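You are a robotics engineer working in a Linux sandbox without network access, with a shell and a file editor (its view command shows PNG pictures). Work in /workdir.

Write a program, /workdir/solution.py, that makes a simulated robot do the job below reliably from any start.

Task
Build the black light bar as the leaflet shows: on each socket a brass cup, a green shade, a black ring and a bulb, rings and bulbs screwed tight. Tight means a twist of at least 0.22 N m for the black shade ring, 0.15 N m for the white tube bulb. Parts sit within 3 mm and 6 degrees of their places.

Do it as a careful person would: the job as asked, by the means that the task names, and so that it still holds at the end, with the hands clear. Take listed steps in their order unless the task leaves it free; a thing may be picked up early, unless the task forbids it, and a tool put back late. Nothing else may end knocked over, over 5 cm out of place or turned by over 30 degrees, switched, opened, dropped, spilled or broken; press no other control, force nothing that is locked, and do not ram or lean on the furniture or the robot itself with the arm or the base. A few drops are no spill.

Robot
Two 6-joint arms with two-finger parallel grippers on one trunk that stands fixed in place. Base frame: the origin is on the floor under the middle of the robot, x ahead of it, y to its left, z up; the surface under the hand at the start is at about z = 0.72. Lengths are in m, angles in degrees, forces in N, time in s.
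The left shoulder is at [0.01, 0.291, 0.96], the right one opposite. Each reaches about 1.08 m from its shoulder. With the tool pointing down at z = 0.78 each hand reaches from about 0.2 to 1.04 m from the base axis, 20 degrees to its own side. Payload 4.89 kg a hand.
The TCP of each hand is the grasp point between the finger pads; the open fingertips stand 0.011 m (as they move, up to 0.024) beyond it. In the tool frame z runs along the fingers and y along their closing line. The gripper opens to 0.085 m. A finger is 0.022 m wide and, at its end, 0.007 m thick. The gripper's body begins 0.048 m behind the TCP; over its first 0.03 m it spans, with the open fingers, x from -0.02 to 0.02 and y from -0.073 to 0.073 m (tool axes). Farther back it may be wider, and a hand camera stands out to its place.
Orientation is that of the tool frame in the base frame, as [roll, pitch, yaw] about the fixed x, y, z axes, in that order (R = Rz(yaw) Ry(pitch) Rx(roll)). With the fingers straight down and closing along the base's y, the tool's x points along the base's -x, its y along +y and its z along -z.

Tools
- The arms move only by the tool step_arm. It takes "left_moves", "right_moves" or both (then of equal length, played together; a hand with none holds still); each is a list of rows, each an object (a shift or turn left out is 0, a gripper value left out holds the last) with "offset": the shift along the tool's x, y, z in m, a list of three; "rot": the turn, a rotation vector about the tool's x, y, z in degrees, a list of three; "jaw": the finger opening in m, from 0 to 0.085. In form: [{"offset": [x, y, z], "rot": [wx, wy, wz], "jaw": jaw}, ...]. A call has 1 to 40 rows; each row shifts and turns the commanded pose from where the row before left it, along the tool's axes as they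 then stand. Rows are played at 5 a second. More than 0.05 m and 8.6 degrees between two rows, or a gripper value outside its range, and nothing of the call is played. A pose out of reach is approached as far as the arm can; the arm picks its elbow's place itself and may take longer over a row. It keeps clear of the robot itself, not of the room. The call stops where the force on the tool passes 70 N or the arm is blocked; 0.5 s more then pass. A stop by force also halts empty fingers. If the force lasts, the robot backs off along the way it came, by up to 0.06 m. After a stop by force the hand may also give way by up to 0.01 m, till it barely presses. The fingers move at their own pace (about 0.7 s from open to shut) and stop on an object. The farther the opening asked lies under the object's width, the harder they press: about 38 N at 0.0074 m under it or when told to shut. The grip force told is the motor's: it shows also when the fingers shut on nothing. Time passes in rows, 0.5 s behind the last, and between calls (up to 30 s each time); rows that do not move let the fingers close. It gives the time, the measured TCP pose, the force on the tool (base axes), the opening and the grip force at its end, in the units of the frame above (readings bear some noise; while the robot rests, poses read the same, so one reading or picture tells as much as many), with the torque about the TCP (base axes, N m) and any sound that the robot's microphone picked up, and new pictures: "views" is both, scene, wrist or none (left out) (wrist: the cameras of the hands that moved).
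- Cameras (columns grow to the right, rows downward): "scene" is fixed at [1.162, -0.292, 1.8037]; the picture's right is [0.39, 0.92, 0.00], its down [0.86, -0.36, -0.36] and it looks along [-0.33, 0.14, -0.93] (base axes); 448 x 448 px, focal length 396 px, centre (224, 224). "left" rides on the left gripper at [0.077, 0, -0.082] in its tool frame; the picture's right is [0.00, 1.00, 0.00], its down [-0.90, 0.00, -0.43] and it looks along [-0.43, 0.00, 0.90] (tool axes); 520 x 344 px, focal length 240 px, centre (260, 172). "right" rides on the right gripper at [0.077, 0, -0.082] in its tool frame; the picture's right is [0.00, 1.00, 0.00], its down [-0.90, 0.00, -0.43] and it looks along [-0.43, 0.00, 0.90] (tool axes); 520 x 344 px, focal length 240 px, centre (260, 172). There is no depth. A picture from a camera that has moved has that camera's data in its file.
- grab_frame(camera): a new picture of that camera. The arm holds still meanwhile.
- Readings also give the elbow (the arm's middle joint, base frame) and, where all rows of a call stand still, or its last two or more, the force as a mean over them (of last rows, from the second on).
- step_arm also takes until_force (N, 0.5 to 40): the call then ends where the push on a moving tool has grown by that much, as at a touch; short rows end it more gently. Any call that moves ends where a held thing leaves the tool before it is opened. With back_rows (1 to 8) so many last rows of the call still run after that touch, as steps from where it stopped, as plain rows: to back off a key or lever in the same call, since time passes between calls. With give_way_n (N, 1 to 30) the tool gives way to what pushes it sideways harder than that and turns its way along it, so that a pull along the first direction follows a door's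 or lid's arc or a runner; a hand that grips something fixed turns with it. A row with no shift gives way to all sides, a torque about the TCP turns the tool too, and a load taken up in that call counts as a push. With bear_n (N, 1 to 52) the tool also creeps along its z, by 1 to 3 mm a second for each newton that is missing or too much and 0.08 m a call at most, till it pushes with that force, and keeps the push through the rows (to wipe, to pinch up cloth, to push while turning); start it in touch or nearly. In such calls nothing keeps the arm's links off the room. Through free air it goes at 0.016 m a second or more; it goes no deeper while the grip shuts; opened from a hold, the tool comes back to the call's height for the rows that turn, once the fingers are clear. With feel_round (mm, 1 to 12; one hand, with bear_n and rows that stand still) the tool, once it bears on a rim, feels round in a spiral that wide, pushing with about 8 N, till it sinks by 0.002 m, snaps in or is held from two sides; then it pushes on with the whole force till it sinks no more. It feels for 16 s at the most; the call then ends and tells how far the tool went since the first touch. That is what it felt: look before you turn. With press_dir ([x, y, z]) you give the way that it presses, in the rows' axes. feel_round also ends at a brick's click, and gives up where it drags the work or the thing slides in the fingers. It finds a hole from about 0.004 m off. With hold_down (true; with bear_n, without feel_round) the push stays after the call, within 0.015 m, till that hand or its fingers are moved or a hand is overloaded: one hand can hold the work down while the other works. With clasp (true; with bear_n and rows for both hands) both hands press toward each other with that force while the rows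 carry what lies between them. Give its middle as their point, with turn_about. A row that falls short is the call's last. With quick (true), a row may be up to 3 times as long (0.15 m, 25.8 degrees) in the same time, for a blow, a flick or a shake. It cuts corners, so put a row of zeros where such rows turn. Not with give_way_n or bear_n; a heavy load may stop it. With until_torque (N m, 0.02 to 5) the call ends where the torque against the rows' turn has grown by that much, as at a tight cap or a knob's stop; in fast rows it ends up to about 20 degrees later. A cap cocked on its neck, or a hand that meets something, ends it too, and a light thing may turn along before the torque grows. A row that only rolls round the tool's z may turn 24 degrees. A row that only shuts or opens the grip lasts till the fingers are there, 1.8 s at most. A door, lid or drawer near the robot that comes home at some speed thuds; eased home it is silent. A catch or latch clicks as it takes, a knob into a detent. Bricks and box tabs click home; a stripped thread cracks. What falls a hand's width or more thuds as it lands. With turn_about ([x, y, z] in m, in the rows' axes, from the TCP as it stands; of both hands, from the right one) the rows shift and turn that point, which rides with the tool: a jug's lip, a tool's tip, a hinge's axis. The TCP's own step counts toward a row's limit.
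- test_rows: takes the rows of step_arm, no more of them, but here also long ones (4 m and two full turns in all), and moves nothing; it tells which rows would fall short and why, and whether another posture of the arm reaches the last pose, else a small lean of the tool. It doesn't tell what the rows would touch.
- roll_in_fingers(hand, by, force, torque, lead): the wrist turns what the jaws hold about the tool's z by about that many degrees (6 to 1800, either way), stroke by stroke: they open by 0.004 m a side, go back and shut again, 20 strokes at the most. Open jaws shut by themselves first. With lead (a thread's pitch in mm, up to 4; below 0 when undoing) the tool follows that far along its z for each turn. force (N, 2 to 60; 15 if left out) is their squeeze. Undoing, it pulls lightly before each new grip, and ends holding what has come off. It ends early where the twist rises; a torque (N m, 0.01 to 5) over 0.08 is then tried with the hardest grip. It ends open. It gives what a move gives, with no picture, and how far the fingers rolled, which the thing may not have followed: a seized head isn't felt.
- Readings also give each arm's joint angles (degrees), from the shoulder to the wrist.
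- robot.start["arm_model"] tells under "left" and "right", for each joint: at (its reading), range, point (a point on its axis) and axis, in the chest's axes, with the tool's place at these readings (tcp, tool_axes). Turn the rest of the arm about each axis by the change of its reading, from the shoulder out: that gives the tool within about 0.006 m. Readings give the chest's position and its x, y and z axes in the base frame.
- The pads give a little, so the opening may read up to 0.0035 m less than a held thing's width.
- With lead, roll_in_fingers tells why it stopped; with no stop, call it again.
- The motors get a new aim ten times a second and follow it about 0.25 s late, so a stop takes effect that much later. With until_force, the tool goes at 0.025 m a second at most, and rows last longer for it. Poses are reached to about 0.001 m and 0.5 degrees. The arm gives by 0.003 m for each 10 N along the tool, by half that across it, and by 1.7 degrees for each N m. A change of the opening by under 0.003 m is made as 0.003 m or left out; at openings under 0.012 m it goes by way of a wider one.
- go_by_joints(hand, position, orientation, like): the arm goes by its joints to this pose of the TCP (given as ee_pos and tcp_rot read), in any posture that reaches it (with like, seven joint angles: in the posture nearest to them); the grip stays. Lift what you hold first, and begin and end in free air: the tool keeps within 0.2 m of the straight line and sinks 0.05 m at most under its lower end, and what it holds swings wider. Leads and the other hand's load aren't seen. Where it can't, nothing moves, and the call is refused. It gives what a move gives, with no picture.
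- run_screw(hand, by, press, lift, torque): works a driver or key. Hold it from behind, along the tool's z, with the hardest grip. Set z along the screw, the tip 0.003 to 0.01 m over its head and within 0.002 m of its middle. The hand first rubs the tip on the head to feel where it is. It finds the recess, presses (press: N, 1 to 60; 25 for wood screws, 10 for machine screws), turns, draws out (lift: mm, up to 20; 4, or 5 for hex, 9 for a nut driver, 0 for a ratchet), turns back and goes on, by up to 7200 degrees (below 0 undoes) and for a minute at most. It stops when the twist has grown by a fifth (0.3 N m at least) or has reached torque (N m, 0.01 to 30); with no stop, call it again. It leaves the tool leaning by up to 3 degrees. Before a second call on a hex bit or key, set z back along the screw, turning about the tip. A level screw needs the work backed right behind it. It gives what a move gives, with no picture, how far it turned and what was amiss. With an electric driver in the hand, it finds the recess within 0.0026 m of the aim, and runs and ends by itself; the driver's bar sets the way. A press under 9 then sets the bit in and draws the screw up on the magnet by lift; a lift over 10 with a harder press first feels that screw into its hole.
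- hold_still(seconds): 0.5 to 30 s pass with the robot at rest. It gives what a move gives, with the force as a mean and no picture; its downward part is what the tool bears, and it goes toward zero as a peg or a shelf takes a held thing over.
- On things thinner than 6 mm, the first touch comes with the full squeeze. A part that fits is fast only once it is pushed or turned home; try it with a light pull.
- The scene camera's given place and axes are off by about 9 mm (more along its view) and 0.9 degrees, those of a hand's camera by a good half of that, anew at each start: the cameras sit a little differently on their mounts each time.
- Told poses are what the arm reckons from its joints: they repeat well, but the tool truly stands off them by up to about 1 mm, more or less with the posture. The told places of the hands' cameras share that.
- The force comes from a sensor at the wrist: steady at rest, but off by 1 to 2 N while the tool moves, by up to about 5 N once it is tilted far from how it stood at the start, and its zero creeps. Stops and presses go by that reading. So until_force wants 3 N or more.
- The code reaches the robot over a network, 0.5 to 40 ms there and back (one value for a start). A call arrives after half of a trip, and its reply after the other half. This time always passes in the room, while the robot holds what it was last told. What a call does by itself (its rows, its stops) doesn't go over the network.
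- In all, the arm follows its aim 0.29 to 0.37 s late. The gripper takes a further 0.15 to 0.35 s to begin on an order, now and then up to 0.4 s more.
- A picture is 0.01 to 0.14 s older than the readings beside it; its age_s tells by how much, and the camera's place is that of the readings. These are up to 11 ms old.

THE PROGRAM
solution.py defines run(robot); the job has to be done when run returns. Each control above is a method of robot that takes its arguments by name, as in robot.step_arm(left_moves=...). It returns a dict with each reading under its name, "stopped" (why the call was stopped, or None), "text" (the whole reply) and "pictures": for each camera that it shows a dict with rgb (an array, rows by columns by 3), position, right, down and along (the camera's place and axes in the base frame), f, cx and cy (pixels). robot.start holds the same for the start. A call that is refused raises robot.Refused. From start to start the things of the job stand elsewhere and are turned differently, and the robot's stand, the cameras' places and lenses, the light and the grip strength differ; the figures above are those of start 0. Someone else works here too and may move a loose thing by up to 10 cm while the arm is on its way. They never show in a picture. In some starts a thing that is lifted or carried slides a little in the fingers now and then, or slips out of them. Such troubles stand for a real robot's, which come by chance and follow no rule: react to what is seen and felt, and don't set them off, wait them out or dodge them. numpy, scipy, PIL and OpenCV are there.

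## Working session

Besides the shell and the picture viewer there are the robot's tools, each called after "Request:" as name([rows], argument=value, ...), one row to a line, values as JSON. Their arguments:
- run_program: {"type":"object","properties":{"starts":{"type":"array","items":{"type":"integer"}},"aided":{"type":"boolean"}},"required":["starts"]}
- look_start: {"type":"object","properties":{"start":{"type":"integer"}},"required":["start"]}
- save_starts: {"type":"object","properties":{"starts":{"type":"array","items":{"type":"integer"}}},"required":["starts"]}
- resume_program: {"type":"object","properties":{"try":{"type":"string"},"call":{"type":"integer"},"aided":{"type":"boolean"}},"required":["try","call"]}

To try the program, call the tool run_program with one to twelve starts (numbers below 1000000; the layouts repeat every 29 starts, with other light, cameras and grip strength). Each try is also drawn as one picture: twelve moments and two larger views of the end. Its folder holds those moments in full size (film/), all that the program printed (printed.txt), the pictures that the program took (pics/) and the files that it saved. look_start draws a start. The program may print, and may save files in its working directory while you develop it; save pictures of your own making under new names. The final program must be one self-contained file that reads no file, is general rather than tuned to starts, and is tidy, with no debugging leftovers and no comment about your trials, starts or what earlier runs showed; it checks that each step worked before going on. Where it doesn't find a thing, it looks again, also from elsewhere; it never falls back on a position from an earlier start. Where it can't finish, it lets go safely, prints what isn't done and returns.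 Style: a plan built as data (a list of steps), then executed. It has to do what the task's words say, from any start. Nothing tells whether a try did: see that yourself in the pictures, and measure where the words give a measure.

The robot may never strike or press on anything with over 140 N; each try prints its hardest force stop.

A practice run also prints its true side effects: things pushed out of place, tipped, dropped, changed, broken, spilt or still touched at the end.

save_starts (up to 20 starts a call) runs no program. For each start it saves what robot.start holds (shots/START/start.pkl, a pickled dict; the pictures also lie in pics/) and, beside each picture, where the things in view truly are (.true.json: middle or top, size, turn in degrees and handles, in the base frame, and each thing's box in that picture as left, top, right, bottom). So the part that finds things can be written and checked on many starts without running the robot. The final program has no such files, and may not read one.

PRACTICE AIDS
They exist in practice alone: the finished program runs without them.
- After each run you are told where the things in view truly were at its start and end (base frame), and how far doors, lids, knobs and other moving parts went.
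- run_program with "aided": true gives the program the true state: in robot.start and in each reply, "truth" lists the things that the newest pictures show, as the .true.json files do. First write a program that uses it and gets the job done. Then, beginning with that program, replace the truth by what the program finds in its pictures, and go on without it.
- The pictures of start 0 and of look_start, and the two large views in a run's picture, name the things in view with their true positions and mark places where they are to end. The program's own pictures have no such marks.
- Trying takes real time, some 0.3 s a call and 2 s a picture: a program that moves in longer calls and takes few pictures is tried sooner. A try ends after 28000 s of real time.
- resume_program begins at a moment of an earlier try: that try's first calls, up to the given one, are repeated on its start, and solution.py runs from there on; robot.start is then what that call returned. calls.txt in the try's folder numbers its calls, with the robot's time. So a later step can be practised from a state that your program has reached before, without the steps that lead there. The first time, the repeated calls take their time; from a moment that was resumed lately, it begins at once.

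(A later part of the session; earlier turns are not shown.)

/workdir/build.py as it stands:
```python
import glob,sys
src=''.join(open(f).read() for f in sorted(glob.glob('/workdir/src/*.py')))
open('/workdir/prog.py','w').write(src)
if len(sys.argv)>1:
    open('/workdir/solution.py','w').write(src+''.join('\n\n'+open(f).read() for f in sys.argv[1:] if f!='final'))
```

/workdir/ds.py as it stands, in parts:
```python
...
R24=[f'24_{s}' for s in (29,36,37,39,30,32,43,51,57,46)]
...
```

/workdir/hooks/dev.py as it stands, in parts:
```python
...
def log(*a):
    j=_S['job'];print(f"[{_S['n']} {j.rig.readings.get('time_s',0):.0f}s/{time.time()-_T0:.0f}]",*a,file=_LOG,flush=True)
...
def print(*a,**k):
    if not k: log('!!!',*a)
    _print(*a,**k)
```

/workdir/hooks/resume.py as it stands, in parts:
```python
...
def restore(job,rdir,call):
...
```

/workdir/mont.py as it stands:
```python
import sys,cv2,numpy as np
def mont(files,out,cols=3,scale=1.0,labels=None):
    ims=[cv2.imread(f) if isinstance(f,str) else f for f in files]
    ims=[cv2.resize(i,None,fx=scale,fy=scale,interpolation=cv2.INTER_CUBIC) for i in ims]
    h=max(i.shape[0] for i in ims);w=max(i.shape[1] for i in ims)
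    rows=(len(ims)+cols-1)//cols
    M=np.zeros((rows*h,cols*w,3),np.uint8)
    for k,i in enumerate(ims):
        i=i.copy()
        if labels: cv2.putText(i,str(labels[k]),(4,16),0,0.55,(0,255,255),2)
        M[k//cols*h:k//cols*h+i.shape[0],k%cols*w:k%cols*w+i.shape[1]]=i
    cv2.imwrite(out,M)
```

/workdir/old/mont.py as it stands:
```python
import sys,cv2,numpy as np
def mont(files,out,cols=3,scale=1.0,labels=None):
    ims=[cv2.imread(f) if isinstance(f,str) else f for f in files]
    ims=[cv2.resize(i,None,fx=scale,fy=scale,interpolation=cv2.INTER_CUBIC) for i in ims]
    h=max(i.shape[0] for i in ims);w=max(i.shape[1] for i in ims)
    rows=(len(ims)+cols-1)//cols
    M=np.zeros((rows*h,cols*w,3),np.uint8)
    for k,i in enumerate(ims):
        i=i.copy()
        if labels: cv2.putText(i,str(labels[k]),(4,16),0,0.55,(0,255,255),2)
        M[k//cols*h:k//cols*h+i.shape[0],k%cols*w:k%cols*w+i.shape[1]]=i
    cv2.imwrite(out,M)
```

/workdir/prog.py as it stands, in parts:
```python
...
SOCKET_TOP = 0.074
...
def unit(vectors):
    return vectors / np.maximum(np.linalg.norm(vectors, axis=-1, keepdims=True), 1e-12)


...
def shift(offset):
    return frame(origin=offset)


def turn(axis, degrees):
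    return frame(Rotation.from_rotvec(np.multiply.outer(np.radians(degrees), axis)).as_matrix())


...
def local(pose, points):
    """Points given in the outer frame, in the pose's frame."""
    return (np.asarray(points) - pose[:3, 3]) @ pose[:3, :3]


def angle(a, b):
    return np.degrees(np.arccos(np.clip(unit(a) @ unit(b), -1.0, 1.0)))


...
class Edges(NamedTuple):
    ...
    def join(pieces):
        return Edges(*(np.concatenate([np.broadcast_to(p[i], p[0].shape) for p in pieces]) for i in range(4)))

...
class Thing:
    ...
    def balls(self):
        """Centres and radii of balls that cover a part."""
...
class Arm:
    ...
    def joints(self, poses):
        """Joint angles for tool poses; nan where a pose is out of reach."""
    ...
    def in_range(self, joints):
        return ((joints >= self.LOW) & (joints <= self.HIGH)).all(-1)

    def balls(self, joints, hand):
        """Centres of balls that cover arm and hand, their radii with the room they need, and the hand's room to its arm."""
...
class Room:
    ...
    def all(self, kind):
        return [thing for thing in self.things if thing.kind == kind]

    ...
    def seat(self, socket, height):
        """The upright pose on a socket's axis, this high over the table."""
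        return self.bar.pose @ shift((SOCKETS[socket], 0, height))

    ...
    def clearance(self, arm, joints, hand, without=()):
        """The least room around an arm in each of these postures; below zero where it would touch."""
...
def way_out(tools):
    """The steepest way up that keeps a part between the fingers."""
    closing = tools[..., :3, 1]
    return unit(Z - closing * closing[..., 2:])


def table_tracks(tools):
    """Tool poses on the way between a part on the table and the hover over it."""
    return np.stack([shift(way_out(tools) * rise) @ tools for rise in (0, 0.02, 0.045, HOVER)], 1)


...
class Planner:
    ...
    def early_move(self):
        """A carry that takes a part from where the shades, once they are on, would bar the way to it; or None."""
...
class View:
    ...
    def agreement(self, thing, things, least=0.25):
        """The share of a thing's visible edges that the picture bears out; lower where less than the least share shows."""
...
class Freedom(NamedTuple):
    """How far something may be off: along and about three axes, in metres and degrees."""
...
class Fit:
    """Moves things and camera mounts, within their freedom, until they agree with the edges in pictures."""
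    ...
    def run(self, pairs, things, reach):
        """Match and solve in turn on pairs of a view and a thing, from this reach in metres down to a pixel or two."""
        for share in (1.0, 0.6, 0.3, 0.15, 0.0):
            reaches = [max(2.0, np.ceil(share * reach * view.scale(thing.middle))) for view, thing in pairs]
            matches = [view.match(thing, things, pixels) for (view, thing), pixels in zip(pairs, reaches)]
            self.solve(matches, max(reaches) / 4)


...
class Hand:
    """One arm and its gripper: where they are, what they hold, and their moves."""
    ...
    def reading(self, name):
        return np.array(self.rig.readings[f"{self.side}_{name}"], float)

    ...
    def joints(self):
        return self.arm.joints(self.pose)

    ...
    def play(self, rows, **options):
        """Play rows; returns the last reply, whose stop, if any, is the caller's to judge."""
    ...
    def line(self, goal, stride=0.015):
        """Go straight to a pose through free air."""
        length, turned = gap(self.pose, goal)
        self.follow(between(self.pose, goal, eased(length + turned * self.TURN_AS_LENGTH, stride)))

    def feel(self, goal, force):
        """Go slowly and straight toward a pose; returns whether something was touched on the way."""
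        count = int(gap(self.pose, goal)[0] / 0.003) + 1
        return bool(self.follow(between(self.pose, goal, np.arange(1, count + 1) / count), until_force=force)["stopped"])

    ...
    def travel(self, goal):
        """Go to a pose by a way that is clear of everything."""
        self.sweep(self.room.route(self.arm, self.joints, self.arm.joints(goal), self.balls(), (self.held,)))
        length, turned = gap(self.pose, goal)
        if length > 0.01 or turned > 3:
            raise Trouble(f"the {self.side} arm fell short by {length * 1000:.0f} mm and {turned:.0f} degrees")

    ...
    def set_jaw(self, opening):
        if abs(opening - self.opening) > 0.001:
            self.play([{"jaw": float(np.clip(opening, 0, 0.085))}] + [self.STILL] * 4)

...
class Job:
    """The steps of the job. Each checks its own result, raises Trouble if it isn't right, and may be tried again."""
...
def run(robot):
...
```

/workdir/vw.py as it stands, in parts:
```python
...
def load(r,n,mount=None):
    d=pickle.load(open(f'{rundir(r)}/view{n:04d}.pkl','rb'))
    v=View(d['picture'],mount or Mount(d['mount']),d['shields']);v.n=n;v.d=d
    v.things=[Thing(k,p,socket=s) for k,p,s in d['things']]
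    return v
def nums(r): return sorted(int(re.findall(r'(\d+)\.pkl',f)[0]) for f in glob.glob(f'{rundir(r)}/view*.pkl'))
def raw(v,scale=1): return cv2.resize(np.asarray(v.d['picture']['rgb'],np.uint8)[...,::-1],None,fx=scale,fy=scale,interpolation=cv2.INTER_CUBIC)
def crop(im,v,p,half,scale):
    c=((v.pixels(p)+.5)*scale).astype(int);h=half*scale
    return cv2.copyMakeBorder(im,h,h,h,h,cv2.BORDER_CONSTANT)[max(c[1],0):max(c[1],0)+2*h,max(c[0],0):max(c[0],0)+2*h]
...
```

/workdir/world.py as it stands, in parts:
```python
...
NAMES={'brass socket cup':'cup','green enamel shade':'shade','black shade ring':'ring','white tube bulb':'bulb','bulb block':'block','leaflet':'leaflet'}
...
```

```bash
cd /workdir && for r in 51 36 32; do echo == $r; grep -v "mount\|stock" runs/024_start$r/log.txt | cut -c1-200 | grep -B7 -A3 "fingers found" | head -24; done
```

```text
== 51
[41 165s/328]     refit cup True 0.73 [ 0.9798 -0.4948  0.733 ] [ 0.8 -0.8  0. ] tilt 0/0
[41 165s/332]     refit ring True 0.52 [ 0.8644 -0.4862  0.728 ] [ 0.4 -0.2 -0. ] tilt 0/0
[43 170s/336]     refit ring True 0.61 [ 1.0044 -0.6558  0.728 ] [-0.6  0.2 -0. ] tilt 0/0
[43 170s/336] put on the first cup
[43 170s/341]   move cup [ 1.0052 -0.3887  0.733 ] right cost 1.0 pitch 14 open 0.070 socket 0
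[46 179s/343]     refit cup True 0.88 [ 1.0067 -0.3883  0.733 ] [-0.3 -0.3  0. ] tilt 0/0
[46 179s/343]     refit cup True 0.88 [ 0.9788 -0.4948  0.733 ] [-0.2 -0.8  0. ] tilt 0/0
[50 189s/346] !!! Trouble with 'put on the first cup': the fingers found 40 mm where the cup should be.
[54 205s/351]     bar 0.83 [ 0.8995 -0.2106  0.7568] -90.01
[54 205s/352]     refit shade True 0.77 [ 0.7083 -0.2021  0.742 ] [ 0.3 -0.1 -0. ] tilt 0/0
[54 205s/352]     refit shade True 0.78 [ 0.746  -0.3624  0.742 ] [ 1.   1.6 -0. ] tilt 0/0
== 36
[341 1111s/977]     refit ring True 0.60 [ 0.9331 -0.4257  0.728 ] [ 7.1 -5.7  0. ] tilt 0/0
[344 1122s/982]     refit cup True 0.83 [ 1.0254 -0.5407  0.733 ] [ 0.4 -0.7  0. ] tilt 0/0
[344 1122s/983]     refit ring True 0.56 [ 0.9295 -0.5193  0.728 ] [ 0.5 -0.3  0. ] tilt 0/0
[344 1122s/983]     refit ring True 0.63 [ 0.9265 -0.4197  0.728 ] [0.5 0.3 0. ] tilt 0/0
[344 1122s/992]   move cup [ 0.8281 -0.3859  0.733 ] right cost 2.9 pitch 0 open 0.070 socket None
[347 1137s/996]     refit cup True 0.85 [ 0.8296 -0.3849  0.733 ] [-0.4  0.1  0. ] tilt 0/0
[347 1137s/996]     refit ring True 0.86 [ 0.9261 -0.4195  0.728 ] [0.1 0.5 0. ] tilt 0/0
[351 1147s/999] !!! Trouble with 'put on the second cup': the fingers found 40 mm where the cup should be.
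[356 1163s/1004]     bar 0.76 [ 0.8995 -0.1104  0.7568] -89.99
[356 1163s/1004]     refit shade True 0.76 [ 0.7523 -0.1643  0.742 ] [ 1.3  0.7 -0. ] tilt 0/0
[356 1163s/1005]     refit shade True 0.76 [0.7303 0.0305 0.742 ] [ 0.3  0.5 -0. ] tilt 0/0
== 32
[115 374s/447]     bar 0.71 [ 0.8512 -0.1106  0.7571] -89.99
[118 382s/451]     step_arm {'until_force': 6} stopped in row 13 (right hand): TOUCH [0.8555, -0.1708, 0.8225] [179.6, -0.5, -173.9] F [-0.8, 0.2, 1.1] jaw 0.0036 {}
[118 382s/451]     insert [-0.1541 -0.1733 -1.5495] [-0.8  0.2  1.1]
[121 387s/453]     seating shade 1 [0.8042 0.0511] [ 2.3 -0.6  0.1] tilt 0/0
[121 387s/453] put on the third shade
[121 387s/454]   move shade [ 0.7117 -0.2675  0.742 ] right cost 0.0 pitch 0 open 0.021 socket 2
[124 394s/456]     refit shade True 0.84 [ 0.7113 -0.2676  0.742 ] [ 1.3 -0.6 -0. ] tilt 0/0
[128 404s/460] !!! Trouble with 'put on the third shade': the fingers found 0 mm where the shade should be.
[133 418s/464]     bar 0.68 [ 0.8504 -0.1109  0.7571] -89.91
[133 418s/468]     refit shade False 0.15 [ 0.7113 -0.2676  0.742 ] [ 9.3 76.4 -0. ] tilt 0/0
[133 418s/468]     refit bulb True 0.88 [0.76   0.3344 0.742 ] [ 1.   1.4 -0. ] tilt 93/93
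```

```bash
cd /workdir && export OMP_NUM_THREADS=1; cat > t46.py <<'E'
from vw import *
ims=[]
for n in (159,166,169,172,178,184,196,201):
    v=load('24_46',n)
    t=[x for x in v.d['truth'] if x['name']=='black shade ring']
    t=min(t,key=lambda x:np.linalg.norm(np.array(x['centre'])-v.eye))
    ims.append(crop(raw(v,3),v,np.array(t['centre']),65,3));print(n,t['centre'],t['tilt'],t['yaw'])
mont(ims,'v/a.png',4,labels=(159,166,169,172,178,184,196,201))
E
python3 t46.py; grep -h "insert" runs/024*/log.txt | wc -l; for r in runs/024*; do grep -h "  move \|  insert \|hold " $r/log.txt | awk '/ move /{k=$4} / hold /{h=$0} / insert /{print k, $0}' ; done | sed 's/\[[0-9]* [0-9]*s\/[0-9]*\]//' | tr -d '[]' | awk '{a[$1]=a[$1] sprintf(" %.1f",$5)} END{for(k in a) print k,a[k]}'
```

```text
159 [0.876, 0.037, 0.86] 3 -21.0
166 [0.845, 0.036, 0.794] 29 -25.0
169 [0.845, 0.036, 0.794] 29 -25.0
172 [0.845, 0.036, 0.794] 29 -25.0
178 [0.876, -0.113, 0.867] 28 -42.0
184 [0.845, -0.112, 0.794] 29 -42.0
196 [0.865, -0.107, 0.838] 27 -58.0
201 [0.844, -0.129, 0.795] 32 -3.0
66
bulb  0.3 0.4 1.4 0.0 -1.5 0.5 -8.5 -8.9 0.1 -9.3 0.0 0.7
ring  -0.2 -0.1 4.8 -0.0 -0.2 0.1 0.4 0.1 0.4 0.1 0.3 0.9 6.4 -6.2
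cup  -0.5 -0.9 -1.0 0.1 0.0 0.4 -0.1 0.0 0.4 -0.0 0.2 0.3 0.5 -0.5 -0.0 0.8 1.1 0.2 0.7 -0.1 -0.3 -0.1
shade  -2.0 -0.2 -0.3 -4.5 -1.5 -1.5 -1.6 -1.0 -0.8 -0.4 -1.1 -0.9 -1.3 -0.5 -0.9 -2.3 -1.4 -1.4
```

View /workdir/v/a.png

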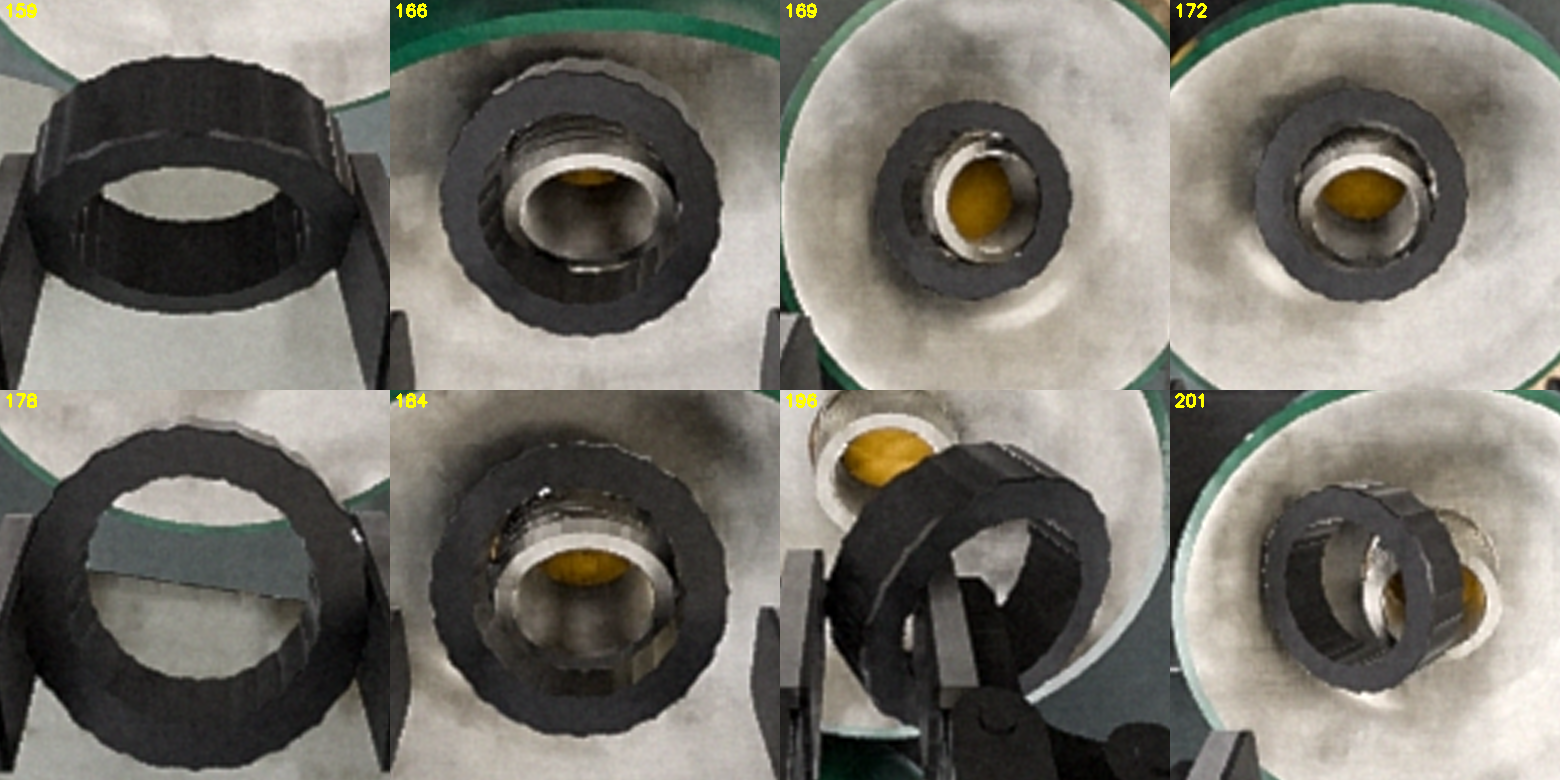

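```bash
cd /workdir && export OMP_NUM_THREADS=1; cat ds.py; cat > thold.py <<'E'
from ds import *
import time
rows=[]
for r in R24:
    for n in nums(r):
        v=load(r,n)
        for side,pose,op,held,hold in v.d['hands']:
            if held is None or held is False or v.rgb.shape[1]==448: continue
            thing=v.things[held]
            if np.linalg.norm(pose[:3,3]-v.eye)>.15: continue
            c=[x for x in v.d['truth'] if NAMES.get(x['name'])==thing.kind]
            if not c: continue
            x=min(c,key=lambda x:np.linalg.norm(np.array(x['centre'])-thing.middle))
            rows.append((r,n,v,thing,pose,hold,x))
pickle.dump(rows,open('/tmp/held.pkl','wb'))
for r,n,v,thing,pose,hold,x in rows:
    others=[t for t in v.things if t is not thing];out=[]
    nom=pose@np.linalg.inv(hold);thing.pose=nom
    e0=(thing.middle-x['centre'])@pose[:3,:3]*1000
    for slide,reach in ((0.002,0.003),(0.008,0.008),(0.015,0.015)):
        thing.pose=nom;tilt=1000*slide
        fr=Freedom((slide,0.0005,slide),(tilt if thing.kind=='shade' else .7,tilt,.7),pose[:3,:3])
        Fit({thing:fr}).run([(v,thing)],others,reach)
        out.append(f"{v.agreement(thing,others):.2f} {np.round((thing.middle-x['centre'])@pose[:3,:3]*1000).astype(int)} t{angle(thing.axis,Z):.0f}")
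    print(r,n,thing.kind,np.round(e0).astype(int),f"t{x['tilt']}",' | '.join(out))
E
python3 thold.py | sort -k3,3 -s | cut -c1-150
```

```text
# dataset of calibrated views with truth from aided runs
from vw import *
def views(runs,scene=None,every=1):
    for r in runs:
        ns=nums(r);k=0
        for n in ns:
            d=pickle.load(open(f'{rundir(r)}/view{n:04d}.pkl','rb'))
            sc=d['picture']['rgb'].shape[1]==448
            if n<34 or (scene is not None and sc!=scene) or (not sc and np.abs(d['mount']-np.eye(4)).max()==0): continue
            k+=1
            if (k-1)%every: continue
            v=load(r,n);v.r=r;yield v
R24=[f'24_{s}' for s in (29,36,37,39,30,32,43,51,57,46)]
def on_table(v,name): return [true_thing(t) for t in v.d['truth'] if t['name']==name and t['centre'][2]<.745 and (t['tilt']<5 or 'bulb' in name and t['tilt']>85)]
24_37 232 bulb [ 2  0 -1] t0 0.92 [0 0 0] t0 | 0.92 [-1  0  0] t0 | 0.92 [-1  0  0] t0
24_37 239 bulb [-1  1  0] t0 0.92 [0 1 1] t0 | 0.92 [-1  1  1] t0 | 0.92 [-1  1  1] t0
24_37 246 bulb [-1  1  0] t1 0.95 [-1  1  0] t0 | 0.95 [-1  1  0] t0 | 0.95 [-1  1  0] t0
24_37 275 bulb [2 1 0] t1 0.92 [-1  1  0] t1 | 0.92 [-1  1  0] t1 | 0.92 [-1  1  0] t1
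24_37 282 bulb [-1  1  0] t0 0.92 [-1  1  0] t0 | 0.92 [-1  1  0] t0 | 0.92 [-1  1  0] t0
24_37 326 bulb [ 0 -1  1] t0 0.79 [ 0 -1  1] t0 | 0.76 [-1 -1  3] t4 | 0.80 [ 0 -1  1] t1
24_30 238 bulb [ 1  0 -1] t1 0.74 [ 1  0 -1] t0 | 0.68 [ 2  0 -3] t14 | 0.61 [ 3  0 -6] t22
24_30 266 bulb [-1  0  0] t1 0.62 [-1  0  0] t0 | 0.62 [ 0  0 -6] t2 | 0.62 [ 0  0 -2] t11
24_30 294 bulb [-2  1  1] t4 0.83 [-2  1  0] t2 | 0.88 [-1  1  2] t10 | 0.87 [0 1 2] t11
24_32 240 bulb [-1 -1  0] t1 0.72 [-1 -1  1] t1 | 0.72 [-1 -1  1] t17 | 0.71 [ 0 -1  0] t19
24_32 277 bulb [ 0 -1  1] t1 0.67 [ 3 -2  1] t0 | 0.68 [ 3 -2  2] t1 | 0.52 [ 4 -2  3] t15
24_32 318 bulb [0 0 1] t1 0.72 [ 1 -2  1] t1 | 0.79 [ 2 -2  0] t0 | 0.80 [ 3 -2  1] t3
24_29 48 cup [1 0 0] t0 0.92 [ 1 -1  1] t0 | 0.92 [ 1 -1  1] t1 | 0.92 [ 1 -1  1] t1
24_29 64 cup [0 0 0] t1 0.93 [0 0 2] t1 | 0.93 [0 0 2] t1 | 0.93 [0 0 2] t1
24_29 79 cup [0 0 0] t0 0.85 [0 0 2] t0 | 0.86 [0 0 2] t1 | 0.86 [0 0 2] t1
24_36 144 cup [0 0 0] t0 0.93 [-1  0  0] t0 | 0.93 [-1  0  0] t0 | 0.93 [-1  0  0] t0
24_37 49 cup [0 0 0] t0 0.94 [ 0 -1  0] t0 | 0.94 [ 0 -1  0] t0 | 0.93 [ 0 -1  0] t0
24_37 64 cup [0 0 0] t0 0.92 [0 0 0] t1 | 0.92 [0 0 0] t1 | 0.92 [0 0 0] t1
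24_37 79 cup [ 0 -1  0] t1 0.93 [ 0 -1  0] t1 | 0.93 [ 0 -1  0] t1 | 0.93 [ 0 -1  0] t1
24_39 53 cup [1 0 0] t0 0.92 [0 1 0] t1 | 0.92 [0 1 0] t1 | 0.92 [0 1 0] t1
24_39 68 cup [1 0 0] t0 0.94 [0 0 0] t0 | 0.94 [0 0 0] t0 | 0.94 [0 0 0] t0
24_39 83 cup [0 0 0] t0 0.91 [ 1  0 -1] t0 | 0.91 [ 1  0 -1] t0 | 0.91 [ 1  0 -1] t0
24_30 53 cup [1 0 0] t0 0.90 [0 1 0] t0 | 0.90 [0 1 0] t0 | 0.90 [0 1 0] t0
24_30 68 cup [0 0 1] t0 0.92 [0 1 0] t0 | 0.92 [0 1 0] t0 | 0.91 [0 1 0] t0
24_30 83 cup [1 0 0] t0 0.91 [ 1  1 -1] t0 | 0.91 [ 1  1 -1] t0 | 0.91 [ 1  1 -1] t0
24_32 52 cup [-1  0  1] t0 0.94 [-1 -1  1] t0 | 0.94 [-1 -1  1] t0 | 0.93 [-1 -1  1] t0
24_32 67 cup [-2 -1  0] t0 0.94 [-2 -1  0] t1 | 0.93 [-2 -1  0] t1 | 0.93 [-2 -1  0] t1
24_32 82 cup [0 0 0] t0 0.93 [ 0 -1 -1] t1 | 0.93 [ 0 -1 -1] t1 | 0.93 [ 0 -1 -1] t1
24_43 157 cup [-2  1  0] t0 0.92 [ 0  1 -1] t1 | 0.91 [ 0  1 -1] t1 | 0.91 [ 0  1 -1] t1
24_43 172 cup [-1  0  0] t0 0.95 [-1  1  0] t0 | 0.95 [-1  1  0] t0 | 0.95 [-1  1  0] t0
24_43 187 cup [-1  0  0] t0 0.95 [0 0 0] t0 | 0.95 [0 0 0] t0 | 0.95 [0 0 0] t0
24_46 51 cup [0 0 0] t0 0.93 [0 0 1] t0 | 0.93 [0 0 1] t0 | 0.94 [0 0 1] t0
24_46 66 cup [-1 -1 -1] t0 0.95 [-1 -1  0] t1 | 0.95 [-1 -1  0] t1 | 0.95 [-1 -1  0] t1
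24_46 81 cup [0 0 1] t0 0.93 [0 0 1] t1 | 0.93 [0 0 1] t1 | 0.93 [ 0 -1  1] t1
24_37 156 ring [ 0 -1  0] t0 0.92 [ 0 -1  0] t0 | 0.92 [ 0 -1  0] t0 | 0.92 [0 0 0] t0
24_37 183 ring [0 0 0] t0 0.95 [0 0 0] t1 | 0.95 [0 0 0] t1 | 0.95 [0 0 0] t1
24_37 207 ring [-1 -1 -1] t0 0.91 [ 0 -1  0] t0 | 0.91 [ 0 -1  0] t0 | 0.90 [ 0 -1 -1] t0
24_39 176 ring [ 1  0 -1] t0 0.92 [0 1 0] t1 | 0.92 [0 1 0] t1 | 0.91 [ 0  1 -1] t1
24_30 159 ring [0 0 0] t0 0.91 [ 0  0 -1] t0 | 0.91 [ 0  0 -1] t0 | 0.91 [ 0  0 -1] t1
24_30 185 ring [ 0  0 -1] t0 0.91 [0 0 0] t1 | 0.91 [0 0 0] t1 | 0.91 [0 0 0] t1
24_30 212 ring [8 0 0] t4 0.48 [6 0 2] t0 | 0.60 [3 0 1] t10 | 0.58 [2 1 3] t12
24_32 158 ring [-1 -1  0] t0 0.92 [-1 -1  0] t1 | 0.92 [-1 -1  0] t1 | 0.92 [-1 -1  0] t1
24_32 190 ring [-1  0 -1] t1 0.93 [-1  0  0] t0 | 0.93 [-1  0  0] t0 | 0.93 [-1  0  0] t0
24_32 214 ring [-1  0  0] t0 0.91 [-1 -1  0] t1 | 0.91 [-1 -1  0] t1 | 0.91 [-1 -1  0] t1
24_43 248 ring [1 0 1] t0 0.93 [0 1 0] t0 | 0.93 [0 1 0] t1 | 0.93 [0 1 0] t1
24_43 273 ring [0 0 0] t0 0.92 [0 0 0] t0 | 0.91 [0 0 0] t0 | 0.91 [0 0 0] t0
24_46 159 ring [-2  0  5] t3 0.68 [-2 -1  5] t0 | 0.91 [-1 -1  0] t4 | 0.91 [-1 -1  0] t3
24_46 178 ring [-4  0 10] t28 0.39 [-5  0 10] t0 | 0.38 [-4  1 10] t3 | 0.45 [ 4  0 -2] t3
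24_37 108 shade [ 1 -1  0] t0 0.66 [1 0 1] t1 | 0.67 [1 0 1] t1 | 0.66 [1 0 1] t1
24_37 124 shade [-2  1  0] t1 0.81 [-1  0  0] t1 | 0.81 [-1  0  0] t1 | 0.81 [-1  0  0] t1
24_37 140 shade [1 1 0] t0 0.87 [-1  0  1] t0 | 0.86 [-1  0  1] t0 | 0.87 [-1  0  1] t0
24_39 128 shade [-2 -1 -1] t0 0.74 [-1 -1 -1] t1 | 0.73 [-1 -1 -1] t1 | 0.73 [-1 -1 -1] t1
24_39 144 shade [ 0  2 -1] t0 0.75 [0 1 0] t0 | 0.75 [0 1 0] t0 | 0.75 [1 1 0] t0
24_39 160 shade [0 2 0] t0 0.71 [0 1 0] t0 | 0.74 [0 1 0] t0 | 0.74 [0 1 0] t1
24_30 112 shade [ 0 -1 -7] t1 0.28 [ 0 -1 -7] t0 | 0.76 [0 0 1] t1 | 0.71 [ 0 -1  2] t2
24_30 127 shade [ 2 -1 -1] t0 0.68 [ 1  0 -1] t0 | 0.62 [ 3  0 -3] t2 | 0.62 [ 3  0 -3] t2
24_30 143 shade [ 1 -2  0] t0 0.73 [1 0 0] t0 | 0.70 [1 0 0] t0 | 0.70 [1 0 0] t0
24_32 98 shade [ 0 -2 -1] t1 0.69 [ 1 -2  3] t1 | 0.73 [ 2 -2  2] t2 | 0.72 [ 2 -2  2] t2
24_32 115 shade [ 0  2 -1] t1 0.82 [-2  0  0] t1 | 0.82 [-2  0  0] t1 | 0.83 [-2  0  0] t1
24_32 142 shade [ 0  1 -1] t1 0.81 [-1  0  1] t0 | 0.81 [-1 -1  1] t0 | 0.82 [-1  0  1] t1
24_43 202 shade [-1 -1  0] t0 0.81 [-2 -1  1] t1 | 0.81 [-2 -1  1] t1 | 0.81 [-2 -1  1] t1
24_43 218 shade [-1 -1  0] t0 0.71 [-2  0  0] t1 | 0.72 [-2  0  0] t0 | 0.72 [-2  0  0] t1
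24_43 233 shade [0 1 0] t0 0.73 [-1  1  0] t0 | 0.73 [-1  1  0] t0 | 0.73 [-1  1  0] t0
24_46 111 shade [ 1 -1  0] t1 0.74 [-1 -1  2] t0 | 0.71 [-1 -1  3] t1 | 0.70 [-1 -1  3] t1
24_46 128 shade [-2  1 -1] t1 0.76 [-1  0  1] t1 | 0.77 [-1  0  1] t0 | 0.78 [-1  0  1] t0
24_46 143 shade [0 1 0] t0 0.78 [-1 -1  1] t1 | 0.78 [-1 -1  1] t1 | 0.78 [-1  0  1] t1
```

```bash
cd /workdir && grep -h "seating" runs/024*/log.txt | sed 's/\[[0-9]* [0-9]*s\/[0-9]*\]//' | tr -d '[]' | awk '{a[$2]=a[$2] sprintf(" %.2f@%.0f",$4,$5*1000)} END{for(k in a) print k,a[k]}'; grep -h "feel_round" runs/0*/log.txt | cut -c1-330 | head; grep -h "roll_in" runs/024_start3[027]/log.txt | sed 's/.*lead.: ...}//' | cut -c1-200 | head -20
```

```text
bulb  0.87@63 0.91@53 0.76@64 0.96@52 0.93@63 0.95@53 0.83@63 0.92@52 0.74@60 0.78@56 0.92@61 0.90@53 0.90@61 0.95@52 0.90@62 0.95@52 0.92@63 0.94@52
ring  0.89@63 0.86@54 0.84@62 0.84@54 0.82@63 0.85@54 0.88@62 0.62@60 0.89@54 0.88@62 0.89@54 0.87@62 0.86@54 0.89@62 0.71@54 0.87@62 0.88@53 0.87@62 0.90@54 0.86@62 0.65@63 0.87@63 0.88@54 0.85@62 0.90@54 0.59@66 0.61@57 0.51@65 0.43@64 0.43@56 0.40@72
cup  0.79@26 0.83@25 0.85@25 0.82@26 0.84@26 0.77@27 0.81@26 0.79@26 0.83@26 0.83@26 0.87@26 0.83@26 0.83@26 0.81@26 0.87@25 0.75@27 0.90@27 0.80@26 0.86@27 0.86@26 0.77@26 0.83@25
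shade  0.79@51 0.77@52 0.76@52 0.75@51 0.80@51 0.83@52 0.81@51 0.82@51 0.85@51 0.78@52 0.80@51 0.81@52 0.81@52 0.74@52 0.81@51 0.77@52 0.78@50 0.82@51
[48 176s/103]     step_arm {'bear_n': 8, 'feel_round': 5} stopped in row 5 (right hand): it sank and bears again, or is held from two sides; the commanded pose is now the measured one [0.8009, -0.2599, 0.7708] [179.7, -0.5, 178.8] F [-0.3, -0.8, 1.0] jaw 0.0533 {'the right tool went since the first touch': [0.0032, -0.0008, -0.0
[64 219s/128]     step_arm {'bear_n': 8, 'feel_round': 5} stopped in row 5 (right hand): it sank and bears again, or is held from two sides; the commanded pose is now the measured one [0.8001, -0.1089, 0.77] [179.8, -0.2, -168.3] F [0.9, -0.7, 1.2] jaw 0.0523 {'the right tool went since the first touch': [0.0019, 0.0007, -0.047]
[80 269s/154]     step_arm {'bear_n': 8, 'feel_round': 5} stopped in row 5 (right hand): it sank and bears again, or is held from two sides; the commanded pose is now the measured one [0.7975, 0.0385, 0.7728] [-179.8, 20.7, -156.9] F [-0.5, -0.4, 2.1] jaw 0.0523 {'the right tool went since the first touch': [0.0023, 0.0001, -0.0
[154 503s/299]     step_arm {'bear_n': 8, 'feel_round': 5} stopped in row 5 (right hand): it sank and bears again, or is held from two sides; the commanded pose is now the measured one [0.8179, -0.0179, 0.8231] [179.6, -0.4, -164.2] F [-1.1, -0.4, 1.7] jaw 0.0031 {'the right tool went since the first touch': [0.0031, -0.0045, -0
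[52 193s/118]     step_arm {'bear_n': 8, 'feel_round': 5} stopped in row 5 (right hand): it sank and bears again, or is held from two sides [0.893, 0.0392, 0.7728] [179.8, 27.4, -173.9] F [-0.1, -1.7, 1.4] jaw 0.0536 {'the right tool went since the first touch': [0.0011, -0.0001, -0.0464]}
[243 958s/553]     step_arm {'bear_n': 8, 'feel_round': 5} stopped in row 5 (left hand): it sank and bears again, or is held from two sides [0.8991, 0.0396, 0.8347] [-178.8, 55.2, 138.4] F [-1.5, -0.4, 1.0] jaw 0.0441 {'the left tool went since the first touch': [0.0023, -0.0013, -0.0197]}
[299 1257s/754]     step_arm {'bear_n': 8, 'feel_round': 5} stopped in row 5 (right hand): it sank and bears again, or is held from two sides [0.9078, -0.2644, 0.8539] [178.9, 25.9, 177.4] F [-0.6, -1.1, -0.3] jaw 0.0445 {'the right tool went since the first touch': [0.0053, -0.0017, -0.0154]}
[82 270s/159]     step_arm {'bear_n': 8, 'feel_round': 5} stopped in row 5 (left hand): it sank and bears again, or is held from two sides [0.5006, 0.2609, 0.7709] [179.8, 6.7, 173.9] F [-0.8, -1.5, -1.2] jaw 0.0524 {'the left tool went since the first touch': [0.0008, 0.0019, 0.0]}
[252 983s/430]     step_arm {'bear_n': 8, 'feel_round': 5} stopped in row 5 (left hand): it sank and bears again, or is held from two sides [0.8984, 0.0434, 0.8328] [-179.7, 63.1, 138.2] F [-4.0, -0.5, -0.8] jaw 0.0441 {'the left tool went since the first touch': [0.0022, -0.0007, 0.0001]}
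[272 1040s/459]     step_arm {'bear_n': 8, 'feel_round': 5} stopped in row 5 (left hand): it sank and bears again, or is held from two sides [0.8951, -0.1082, 0.8464] [179.6, 55.9, 143.4] F [-1.7, 0.6, 0.1] jaw 0.0445 {'the left tool went since the first touch': [0.0013, -0.0012, -0.0176]}
 the twist at the wrist rose to the torque asked for [0.8493, -0.3599, 0.8031] [-179.6, -0.2, 94.9] F [0.1, -0.1, -0.8] jaw 0.0684 {'fingers rolled': 1060.0, 'strokes': 8}
 the twist at the wrist rose to the torque asked for [0.8492, -0.3597, 0.8035] [-179.6, -0.2, 93.0] F [0.0, -0.6, -0.9] jaw 0.0664 {'fingers rolled': 0.0, 'strokes': 2}
 the twist at the wrist rose to the torque asked for [0.8492, -0.2099, 0.8036] [-179.9, -0.1, 111.9] F [-0.2, -0.5, -1.3] jaw 0.0664 {'fingers rolled': 1055.0, 'strokes': 8}
 the twist at the wrist rose to the torque asked for [0.8492, -0.2099, 0.8034] [-179.7, 0.0, 109.6] F [0.0, -0.9, -1.5] jaw 0.0664 {'fingers rolled': 0.0, 'strokes': 2}
 the twist at the wrist rose to the torque asked for [0.8487, -0.0603, 0.8045] [179.4, 0.3, 118.0] F [0.0, -0.8, -0.9] jaw 0.0684 {'fingers rolled': 1060.0, 'strokes': 8}
 the twist at the wrist rose to the torque asked for [0.8487, -0.0604, 0.8048] [179.5, 0.3, 116.0] F [-0.2, -0.5, -0.7] jaw 0.0664 {'fingers rolled': 0.0, 'strokes': 2}
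 the twist at the wrist rose to the torque asked for [0.8489, -0.2096, 0.8492] [-179.8, -0.8, 178.8] F [-0.2, -0.9, -1.2] jaw 0.0661 {'fingers rolled': 1048.0, 'strokes': 9}
 the twist at the wrist rose to the torque asked for [0.8488, -0.2095, 0.8496] [-179.6, -0.6, 173.5] F [0.6, -0.7, -1.0] jaw 0.0653 {'fingers rolled': 0.0, 'strokes': 2}
 the twist at the wrist rose to the torque asked for [0.848, -0.3604, 0.8513] [179.9, -0.2, 99.3] F [0.0, -0.5, -0.9] jaw 0.0661 {'fingers rolled': 1053.0, 'strokes': 8}
 the twist at the wrist rose to the torque asked for [0.8481, -0.3604, 0.8514] [179.9, -0.2, 94.1] F [0.5, -0.9, -0.8] jaw 0.0647 {'fingers rolled': 0.0, 'strokes': 2}
 the twist at the wrist rose to the torque asked for [0.8478, -0.0594, 0.8493] [179.6, 0.6, -165.5] F [0.0, -0.4, -1.3] jaw 0.0647 {'fingers rolled': 1048.0, 'strokes': 9}
 the twist at the wrist rose to the torque asked for [0.8479, -0.0597, 0.8497] [179.4, 0.5, -172.0] F [0.4, -0.9, -1.4] jaw 0.0647 {'fingers rolled': 0.0, 'strokes': 2}
  [0.8487, 0.0398, 0.8038] [179.6, -0.3, 12.5] F [-0.6, -0.1, -0.8] jaw 0.0664 {'fingers rolled': 990.0, 'strokes': 7}
 the twist at the wrist rose to the torque asked for [0.8488, 0.039, 0.8033] [-179.8, 0.5, 87.8] F [-0.1, -0.4, -0.9] jaw 0.0669 {'fingers rolled': 81.0, 'strokes': 3}
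 the twist at the wrist rose to the torque asked for [0.8483, 0.0392, 0.8033] [-179.7, 0.5, 87.9] F [-0.2, -0.4, -0.7] jaw 0.0669 {'fingers rolled': 0.0, 'strokes': 2}
 the twist at the wrist rose to the torque asked for [0.8495, -0.1104, 0.8022] [-179.9, 0.2, 121.5] F [-1.2, -0.5, -0.5] jaw 0.0664 {'fingers rolled': 1055.0, 'strokes': 8}
 the twist at the wrist rose to the torque asked for [0.8495, -0.1103, 0.8021] [-179.7, 0.2, 121.0] F [-1.7, -0.7, 0.0] jaw 0.0664 {'fingers rolled': 0.0, 'strokes': 2}
 the twist at the wrist rose to the torque asked for [0.8488, -0.2601, 0.8021] [-179.6, 0.1, 106.6] F [-1.3, -0.7, 0.1] jaw 0.0664 {'fingers rolled': 1055.0, 'strokes': 8}
 the twist at the wrist rose to the torque asked for [0.8483, -0.2602, 0.802] [-179.5, 0.1, 105.6] F [-1.5, -0.3, 0.3] jaw 0.0669 {'fingers rolled': 0.0, 'strokes': 2}
 the twist at the wrist rose to the torque asked for [0.8478, -0.1103, 0.8518] [179.5, 0.4, -173.1] F [-1.3, -0.1, 0.4] jaw 0.0652 {'fingers rolled': 1048.0, 'strokes': 9}
```

```bash
cd /workdir && export OMP_NUM_THREADS=1; grep -v "mount\|stock" runs/024_start29/log.txt | cut -c1-220 | grep -A7 "early" | head -24; python3 -c "
from vw import *
print([n for n in nums('24_29') if 84<n<112])"; ls runs/024_start29/film
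```

```text
[85 282s/414]   early bulb [ 1.0098 -0.0401  0.742 ] right cost 5.9 [ 0.632  -0.3798  0.7499]
[88 298s/419]     refit bulb True 0.76 [ 1.0097 -0.039   0.742 ] [-1.3  0.   0. ] tilt 93/93
[90 304s/421]     step_arm {'until_force': 7} stopped in row 15 (right hand): TOUCH [0.9885, -0.0482, 0.7564] [172.8, -35.5, 32.9] F [1.0, 0.9, -0.3] jaw 0.0605 {}
[90 304s/421] !!! Trouble with 'move the parts that the shades would shut in': the fingers met something on the way down to the bulb.
[94 321s/426]     bar 0.76 [ 0.8993 -0.1101  0.7569] 89.88
[94 321s/427]     refit shade True 0.85 [ 0.7671 -0.1056  0.742 ] [ 0.1  0.4 -0. ] tilt 0/0
[94 321s/427]     refit shade True 0.80 [ 0.7495 -0.2618  0.742 ] [ 0.5  0.2 -0. ] tilt 0/0
[94 321s/427]     refit shade True 0.76 [0.7523 0.0422 0.742 ] [0.3 1.2 0. ] tilt 0/0
--
[94 321s/450]   early bulb [ 1.0099 -0.0401  0.742 ] right cost 5.9 [ 0.632  -0.3798  0.7499]
[97 339s/454]     refit bulb True 0.75 [ 1.01  -0.039  0.742] [-1.  0.  0.] tilt 93/93
[99 345s/456]     step_arm {'until_force': 7} stopped in row 16 (right hand): TOUCH [0.9898, -0.0483, 0.7561] [172.5, -35.4, 33.2] F [1.3, 0.9, -0.4] jaw 0.0612 {}
[99 345s/456] !!! Trouble with 'move the parts that the shades would shut in': the fingers met something on the way down to the bulb.
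[103 362s/462]     bar 0.75 [ 0.8992 -0.1103  0.7569] 89.88
[103 362s/462]     refit shade True 0.85 [ 0.7671 -0.1056  0.742 ] [ 0.1  0.4 -0. ] tilt 0/0
[103 362s/462]     refit shade True 0.80 [ 0.7494 -0.2618  0.742 ] [ 0.4  0.2 -0. ] tilt 0/0
[103 362s/463]     refit shade True 0.75 [0.7523 0.0422 0.742 ] [0.3 1.2 0. ] tilt 0/0
--
[103 362s/475]   early bulb [ 1.0099 -0.0401  0.742 ] right cost 5.9 [ 0.632  -0.3798  0.7499]
[106 380s/479]     refit bulb True 0.72 [ 1.0101 -0.0389  0.742 ] [-0.9  0.1  0. ] tilt 93/93
[108 386s/481]     step_arm {'until_force': 7} stopped in row 16 (right hand): TOUCH [0.9897, -0.0493, 0.7557] [172.5, -35.2, 32.7] F [0.5, -0.2, -0.8] jaw 0.0612 {}
[108 386s/481] !!! Trouble with 'move the parts that the shades would shut in': the fingers met something on the way down to the bulb.
[112 403s/487]     bar 0.74 [ 0.8993 -0.1102  0.7569] 89.89
[112 403s/487]     refit shade True 0.86 [ 0.7671 -0.1056  0.742 ] [ 0.1  0.4 -0. ] tilt 0/0
[85, 88, 94, 97, 103, 106]
00_0s.png
01_44s.png
02_68s.png
03_102s.png
04_131s.png
05_166s.png
06_200s.png
07_252s.png
08_313s.png
09_362s.png
10_403s.png
11_486s.png
```

```bash
cd /workdir && export OMP_NUM_THREADS=1; cat > hooks/x.py <<'E'
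def run(robot):
    job=Job(robot);restore(job,'024_start29',88);h=job.hands[1]
    move=job.planner.early_move()
    log(move.pick,move.grasp,move.thing.pose)
    pick,_,near,hover=table_tracks(move.pick[None])[0]
    h.line(near)
    for rise in (.02,.012,.009,.006,.004,.002,.001,0,-.001):
        h.line(shift(rise*way_out(pick))@pick,.004)
        r=h.play([Hand.STILL]*3,views='both' if rise in(.02,.002) else 'none')
        log(rise,h.pose[:3,3],h.reading('wrist_force'),h.reading('moment'),h.opening,job.room.clearance(h.arm,h.joints,h.balls(),(move.thing,)))
        for k,p in r.get('pictures',{}).items(): cv2.imwrite(f'p_{rise}_{k}.png',p['rgb'][...,::-1])
E
python3 build.py hooks/dev.py hooks/resume.py hooks/x.py
```

```text
(no output)
```

Request:
resume_program(try="024_start29", call=88, aided=true)

```text
start 29: the program ran to its end; ended at 336 s after 19 calls; force stops 0; side effects: lb bar is still touched; picture: runs/025_start29/film.png
truly, at the start (base frame, m): brass socket cup middle [0.673, -0.494, 0.733], turned 114.0 degrees; green enamel shade middle [0.749, -0.262, 0.742], turned 91.0 degrees; brass socket cup middle [0.813, -0.388, 0.733], turned 60.0 degrees; green enamel shade middle [0.767, -0.106, 0.742], turned 93.0 degrees; brass socket cup middle [0.952, -0.549, 0.733], turned -45.0 degrees; green enamel shade middle [0.752, 0.041, 0.742], turned 89.0 degrees; black shade ring middle [0.806, -0.475, 0.728], turned -180.0 degrees; white tube bulb middle [0.763, 0.265, 0.742], turned 69.0 degrees; black shade ring middle [0.724, -0.391, 0.728], turned -107.0 degrees; white tube bulb middle [1.011, -0.039, 0.742], turned -67.0 degrees; black shade ring middle [0.978, -0.413, 0.728], turned -145.0 degrees; white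 tube bulb middle [0.976, 0.317, 0.742], turned -59.0 degrees; leaflet middle [0.546, -0.063, 0.853], turned 82.0 degrees; bulb block middle [0.83, 0.19, 0.732], turned 90.0 degrees
truly, at the end (base frame, m): brass socket cup middle [0.899, -0.111, 0.758], turned -151.0 degrees; green enamel shade middle [0.749, -0.262, 0.742], turned 91.0 degrees; brass socket cup middle [0.899, -0.26, 0.758], turned 74.0 degrees; green enamel shade middle [0.767, -0.106, 0.742], turned 93.0 degrees; brass socket cup middle [0.899, 0.039, 0.758], turned 56.0 degrees; green enamel shade middle [0.752, 0.041, 0.742], turned 89.0 degrees; black shade ring middle [0.806, -0.475, 0.728], turned -180.0 degrees; white tube bulb middle [0.763, 0.265, 0.742], turned 69.0 degrees; black shade ring middle [0.724, -0.391, 0.728], turned -107.0 degrees; white tube bulb middle [1.011, -0.039, 0.742], turned -67.0 degrees; black shade ring middle [0.978, -0.413, 0.728], turned -145.0 degrees; white tube bulb middle [0.976, 0.317, 0.742], turned -59.0 degrees; black light bar middle [0.9, -0.11, 0.757], turned 90.0 degrees; bulb block middle [0.83, 0.19, 0.732], turned 90.0 degrees; leaflet middle [0.546, -0.063, 0.853], turned 82.0 degrees
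```

```bash
cd /workdir && cat runs/025_start29/log.txt | cut -c1-200; python3 - <<'E'
import cv2
from mont import mont
d='runs/025_start29/'
mont([cv2.imread(d+'p_0.02_right.png'),cv2.imread(d+'p_0.002_right.png'),cv2.resize(cv2.imread(d+'p_0.002_scene.png')[150:400,130:380],None,fx=2,fy=2)],'v/a.png',3)
E
```

```text
[88 298s/89]   early bulb [ 1.0098 -0.0401  0.742 ] right cost 5.9 [ 0.632  -0.3798  0.7499]
[88 298s/89] [[ 0.6863  0.465   0.5593  0.9893]
 [ 0.4324 -0.8791  0.2003 -0.0501]
 [ 0.5848  0.1044 -0.8044  0.7499]
 [ 0.      0.      0.      1.    ]] Grasp(pose=array([[-0.5446,  0.    ,  0.8387, -0.0091],
       [ 0.    ,  1.    ,  0.    ,  0.    ],
       [-0.8387,  0.    , -0.5446,  0.0739],
       [ 0.    ,  0.    ,  0.    ,  1.    ]]), width=0.045, opening=0.0605, cost=0.3) [[ 0.0461  0.4724 -0.8802  1.0552]
 [ 0.0247 -0.8814 -0.4718 -0.0159]
 [-0.9986  0.     -0.0523  0.7447]
 [ 0.      0.      0.      1.    ]]
[91 312s/92] 0.02 [ 0.988  -0.0488  0.77  ] [ 0.7  0.2 -1.7] [ 0.02 -0.03  0.01] 0.0605 0.017116642193358587
[93 315s/93] 0.012 [ 0.9889 -0.0489  0.7617] [ 0.1 -0.1 -1.6] [ 0.04 -0.08  0.03] 0.0605 0.012254888165204616
[95 318s/93] 0.009 [ 0.9886 -0.0491  0.7586] [ 0.1 -0.6 -2.2] [ 0.13 -0.14  0.07] 0.0605 0.009338333753776094
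[97 321s/94] 0.006 [ 0.9891 -0.0502  0.7563] [ 1.  -0.1 -0.3] [-0.02  0.12  0.03] 0.0605 0.007626534889755586
[99 324s/96] 0.004 [ 0.9889 -0.0497  0.7562] [ 2.  -1.3  3. ] [-0.1   0.38  0.2 ] 0.0605 0.00748281344508455
[101 326s/97] 0.002 [ 0.9889 -0.0504  0.7556] [2.5 0.4 8.7] [-0.45  0.85  0.09] 0.0605 0.00721320055921407
[103 330s/98] 0.001 [ 0.9892 -0.0506  0.7558] [ 1.3 -0.2 16.4] [-0.81  1.39  0.09] 0.0605 0.00752602824332748
[105 333s/100] 0 [ 0.9886 -0.0501  0.755 ] [-1.1 -1.2 24.4] [-1.15  1.94  0.07] 0.0605 0.00640827256407623
[107 336s/101] -0.001 [ 0.9886 -0.0499  0.7549] [-2.6 -2.3 33.1] [-1.48  2.58  0.04] 0.0605 0.006225348683574144
```

View /workdir/v/a.png

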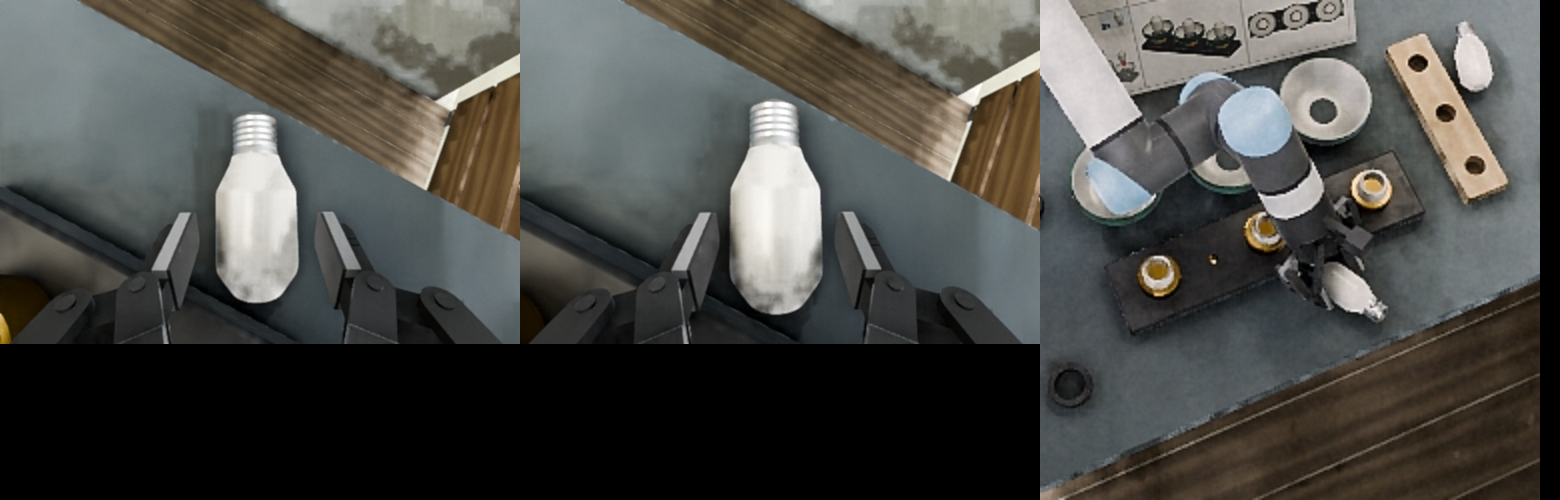

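```bash
cd /workdir && export OMP_NUM_THREADS=1; cat > hooks/x.py <<'E'
def run(robot):
    job=Job(robot);restore(job,'024_start29',88);h=job.hands[1];room=job.room
    h.line(shift(.08*Z)@h.pose);h.set_jaw(0.03)
    top=room.seat(0,SOCKET_TOP)[:3,3];log(top)
    wo=[t for t in room.things if t.kind=='bar' or t.socket is not None]
    for tilt,roll,zs in ((60,0,(-.075,-.09,-.11,-.14)),(40,0,(-.09,)),(60,45,(-.09,-.11,-.14)),(60,-45,(-.09,-.11)),(60,90,(-.11,-.14)),(60,135,(-.09,-.12))):
      for z in zs:
        R=turn(Y,180-tilt)@turn(Z,roll)
        if R[2,0]<0 and roll==0: log('camera down?')
        base=shift(top-R[:3,:3]@(z*Z))@R
        start=shift(.125*Z)@base;end=shift(.025*Z)@base
        q=h.arm.joints(np.array([start,shift(.04*Z)@base]))
        if not h.arm.in_range(q).all() or room.clearance(h.arm,q,h.balls(),wo).min()<0: log('skip',tilt,roll,z);continue
        try: h.travel(start)
        except Trouble as t: log(t);continue
        h.play([Hand.STILL]*3);f0,m0=h.reading('wrist_force'),h.reading('moment')
        h.feel(end,5);p0=h.pose
        h.play([Hand.STILL]*3)
        for i in range(4):
            F=h.reading('wrist_force')-f0
            if F[2]>9: break
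            h.line(shift(-.0015*Z)@h.pose,.003);h.play([Hand.STILL]*3)
        F=h.reading('wrist_force')-f0;M=h.reading('moment')-m0
        r=np.cross(F,M)/(F@F);p=h.pose[:3,3]+r;p=p+F*(top[2]-p[2])/F[2]
        log('probe',tilt,roll,z,'F',F.round(1),'contact',(p-top).round(4),'tool',local(h.pose,p).round(4),'normal',(unit(F)@h.pose[:3,:3]).round(2))
        h.line(start)
E
python3 build.py hooks/dev.py hooks/resume.py hooks/x.py
```

```text
(no output)
```

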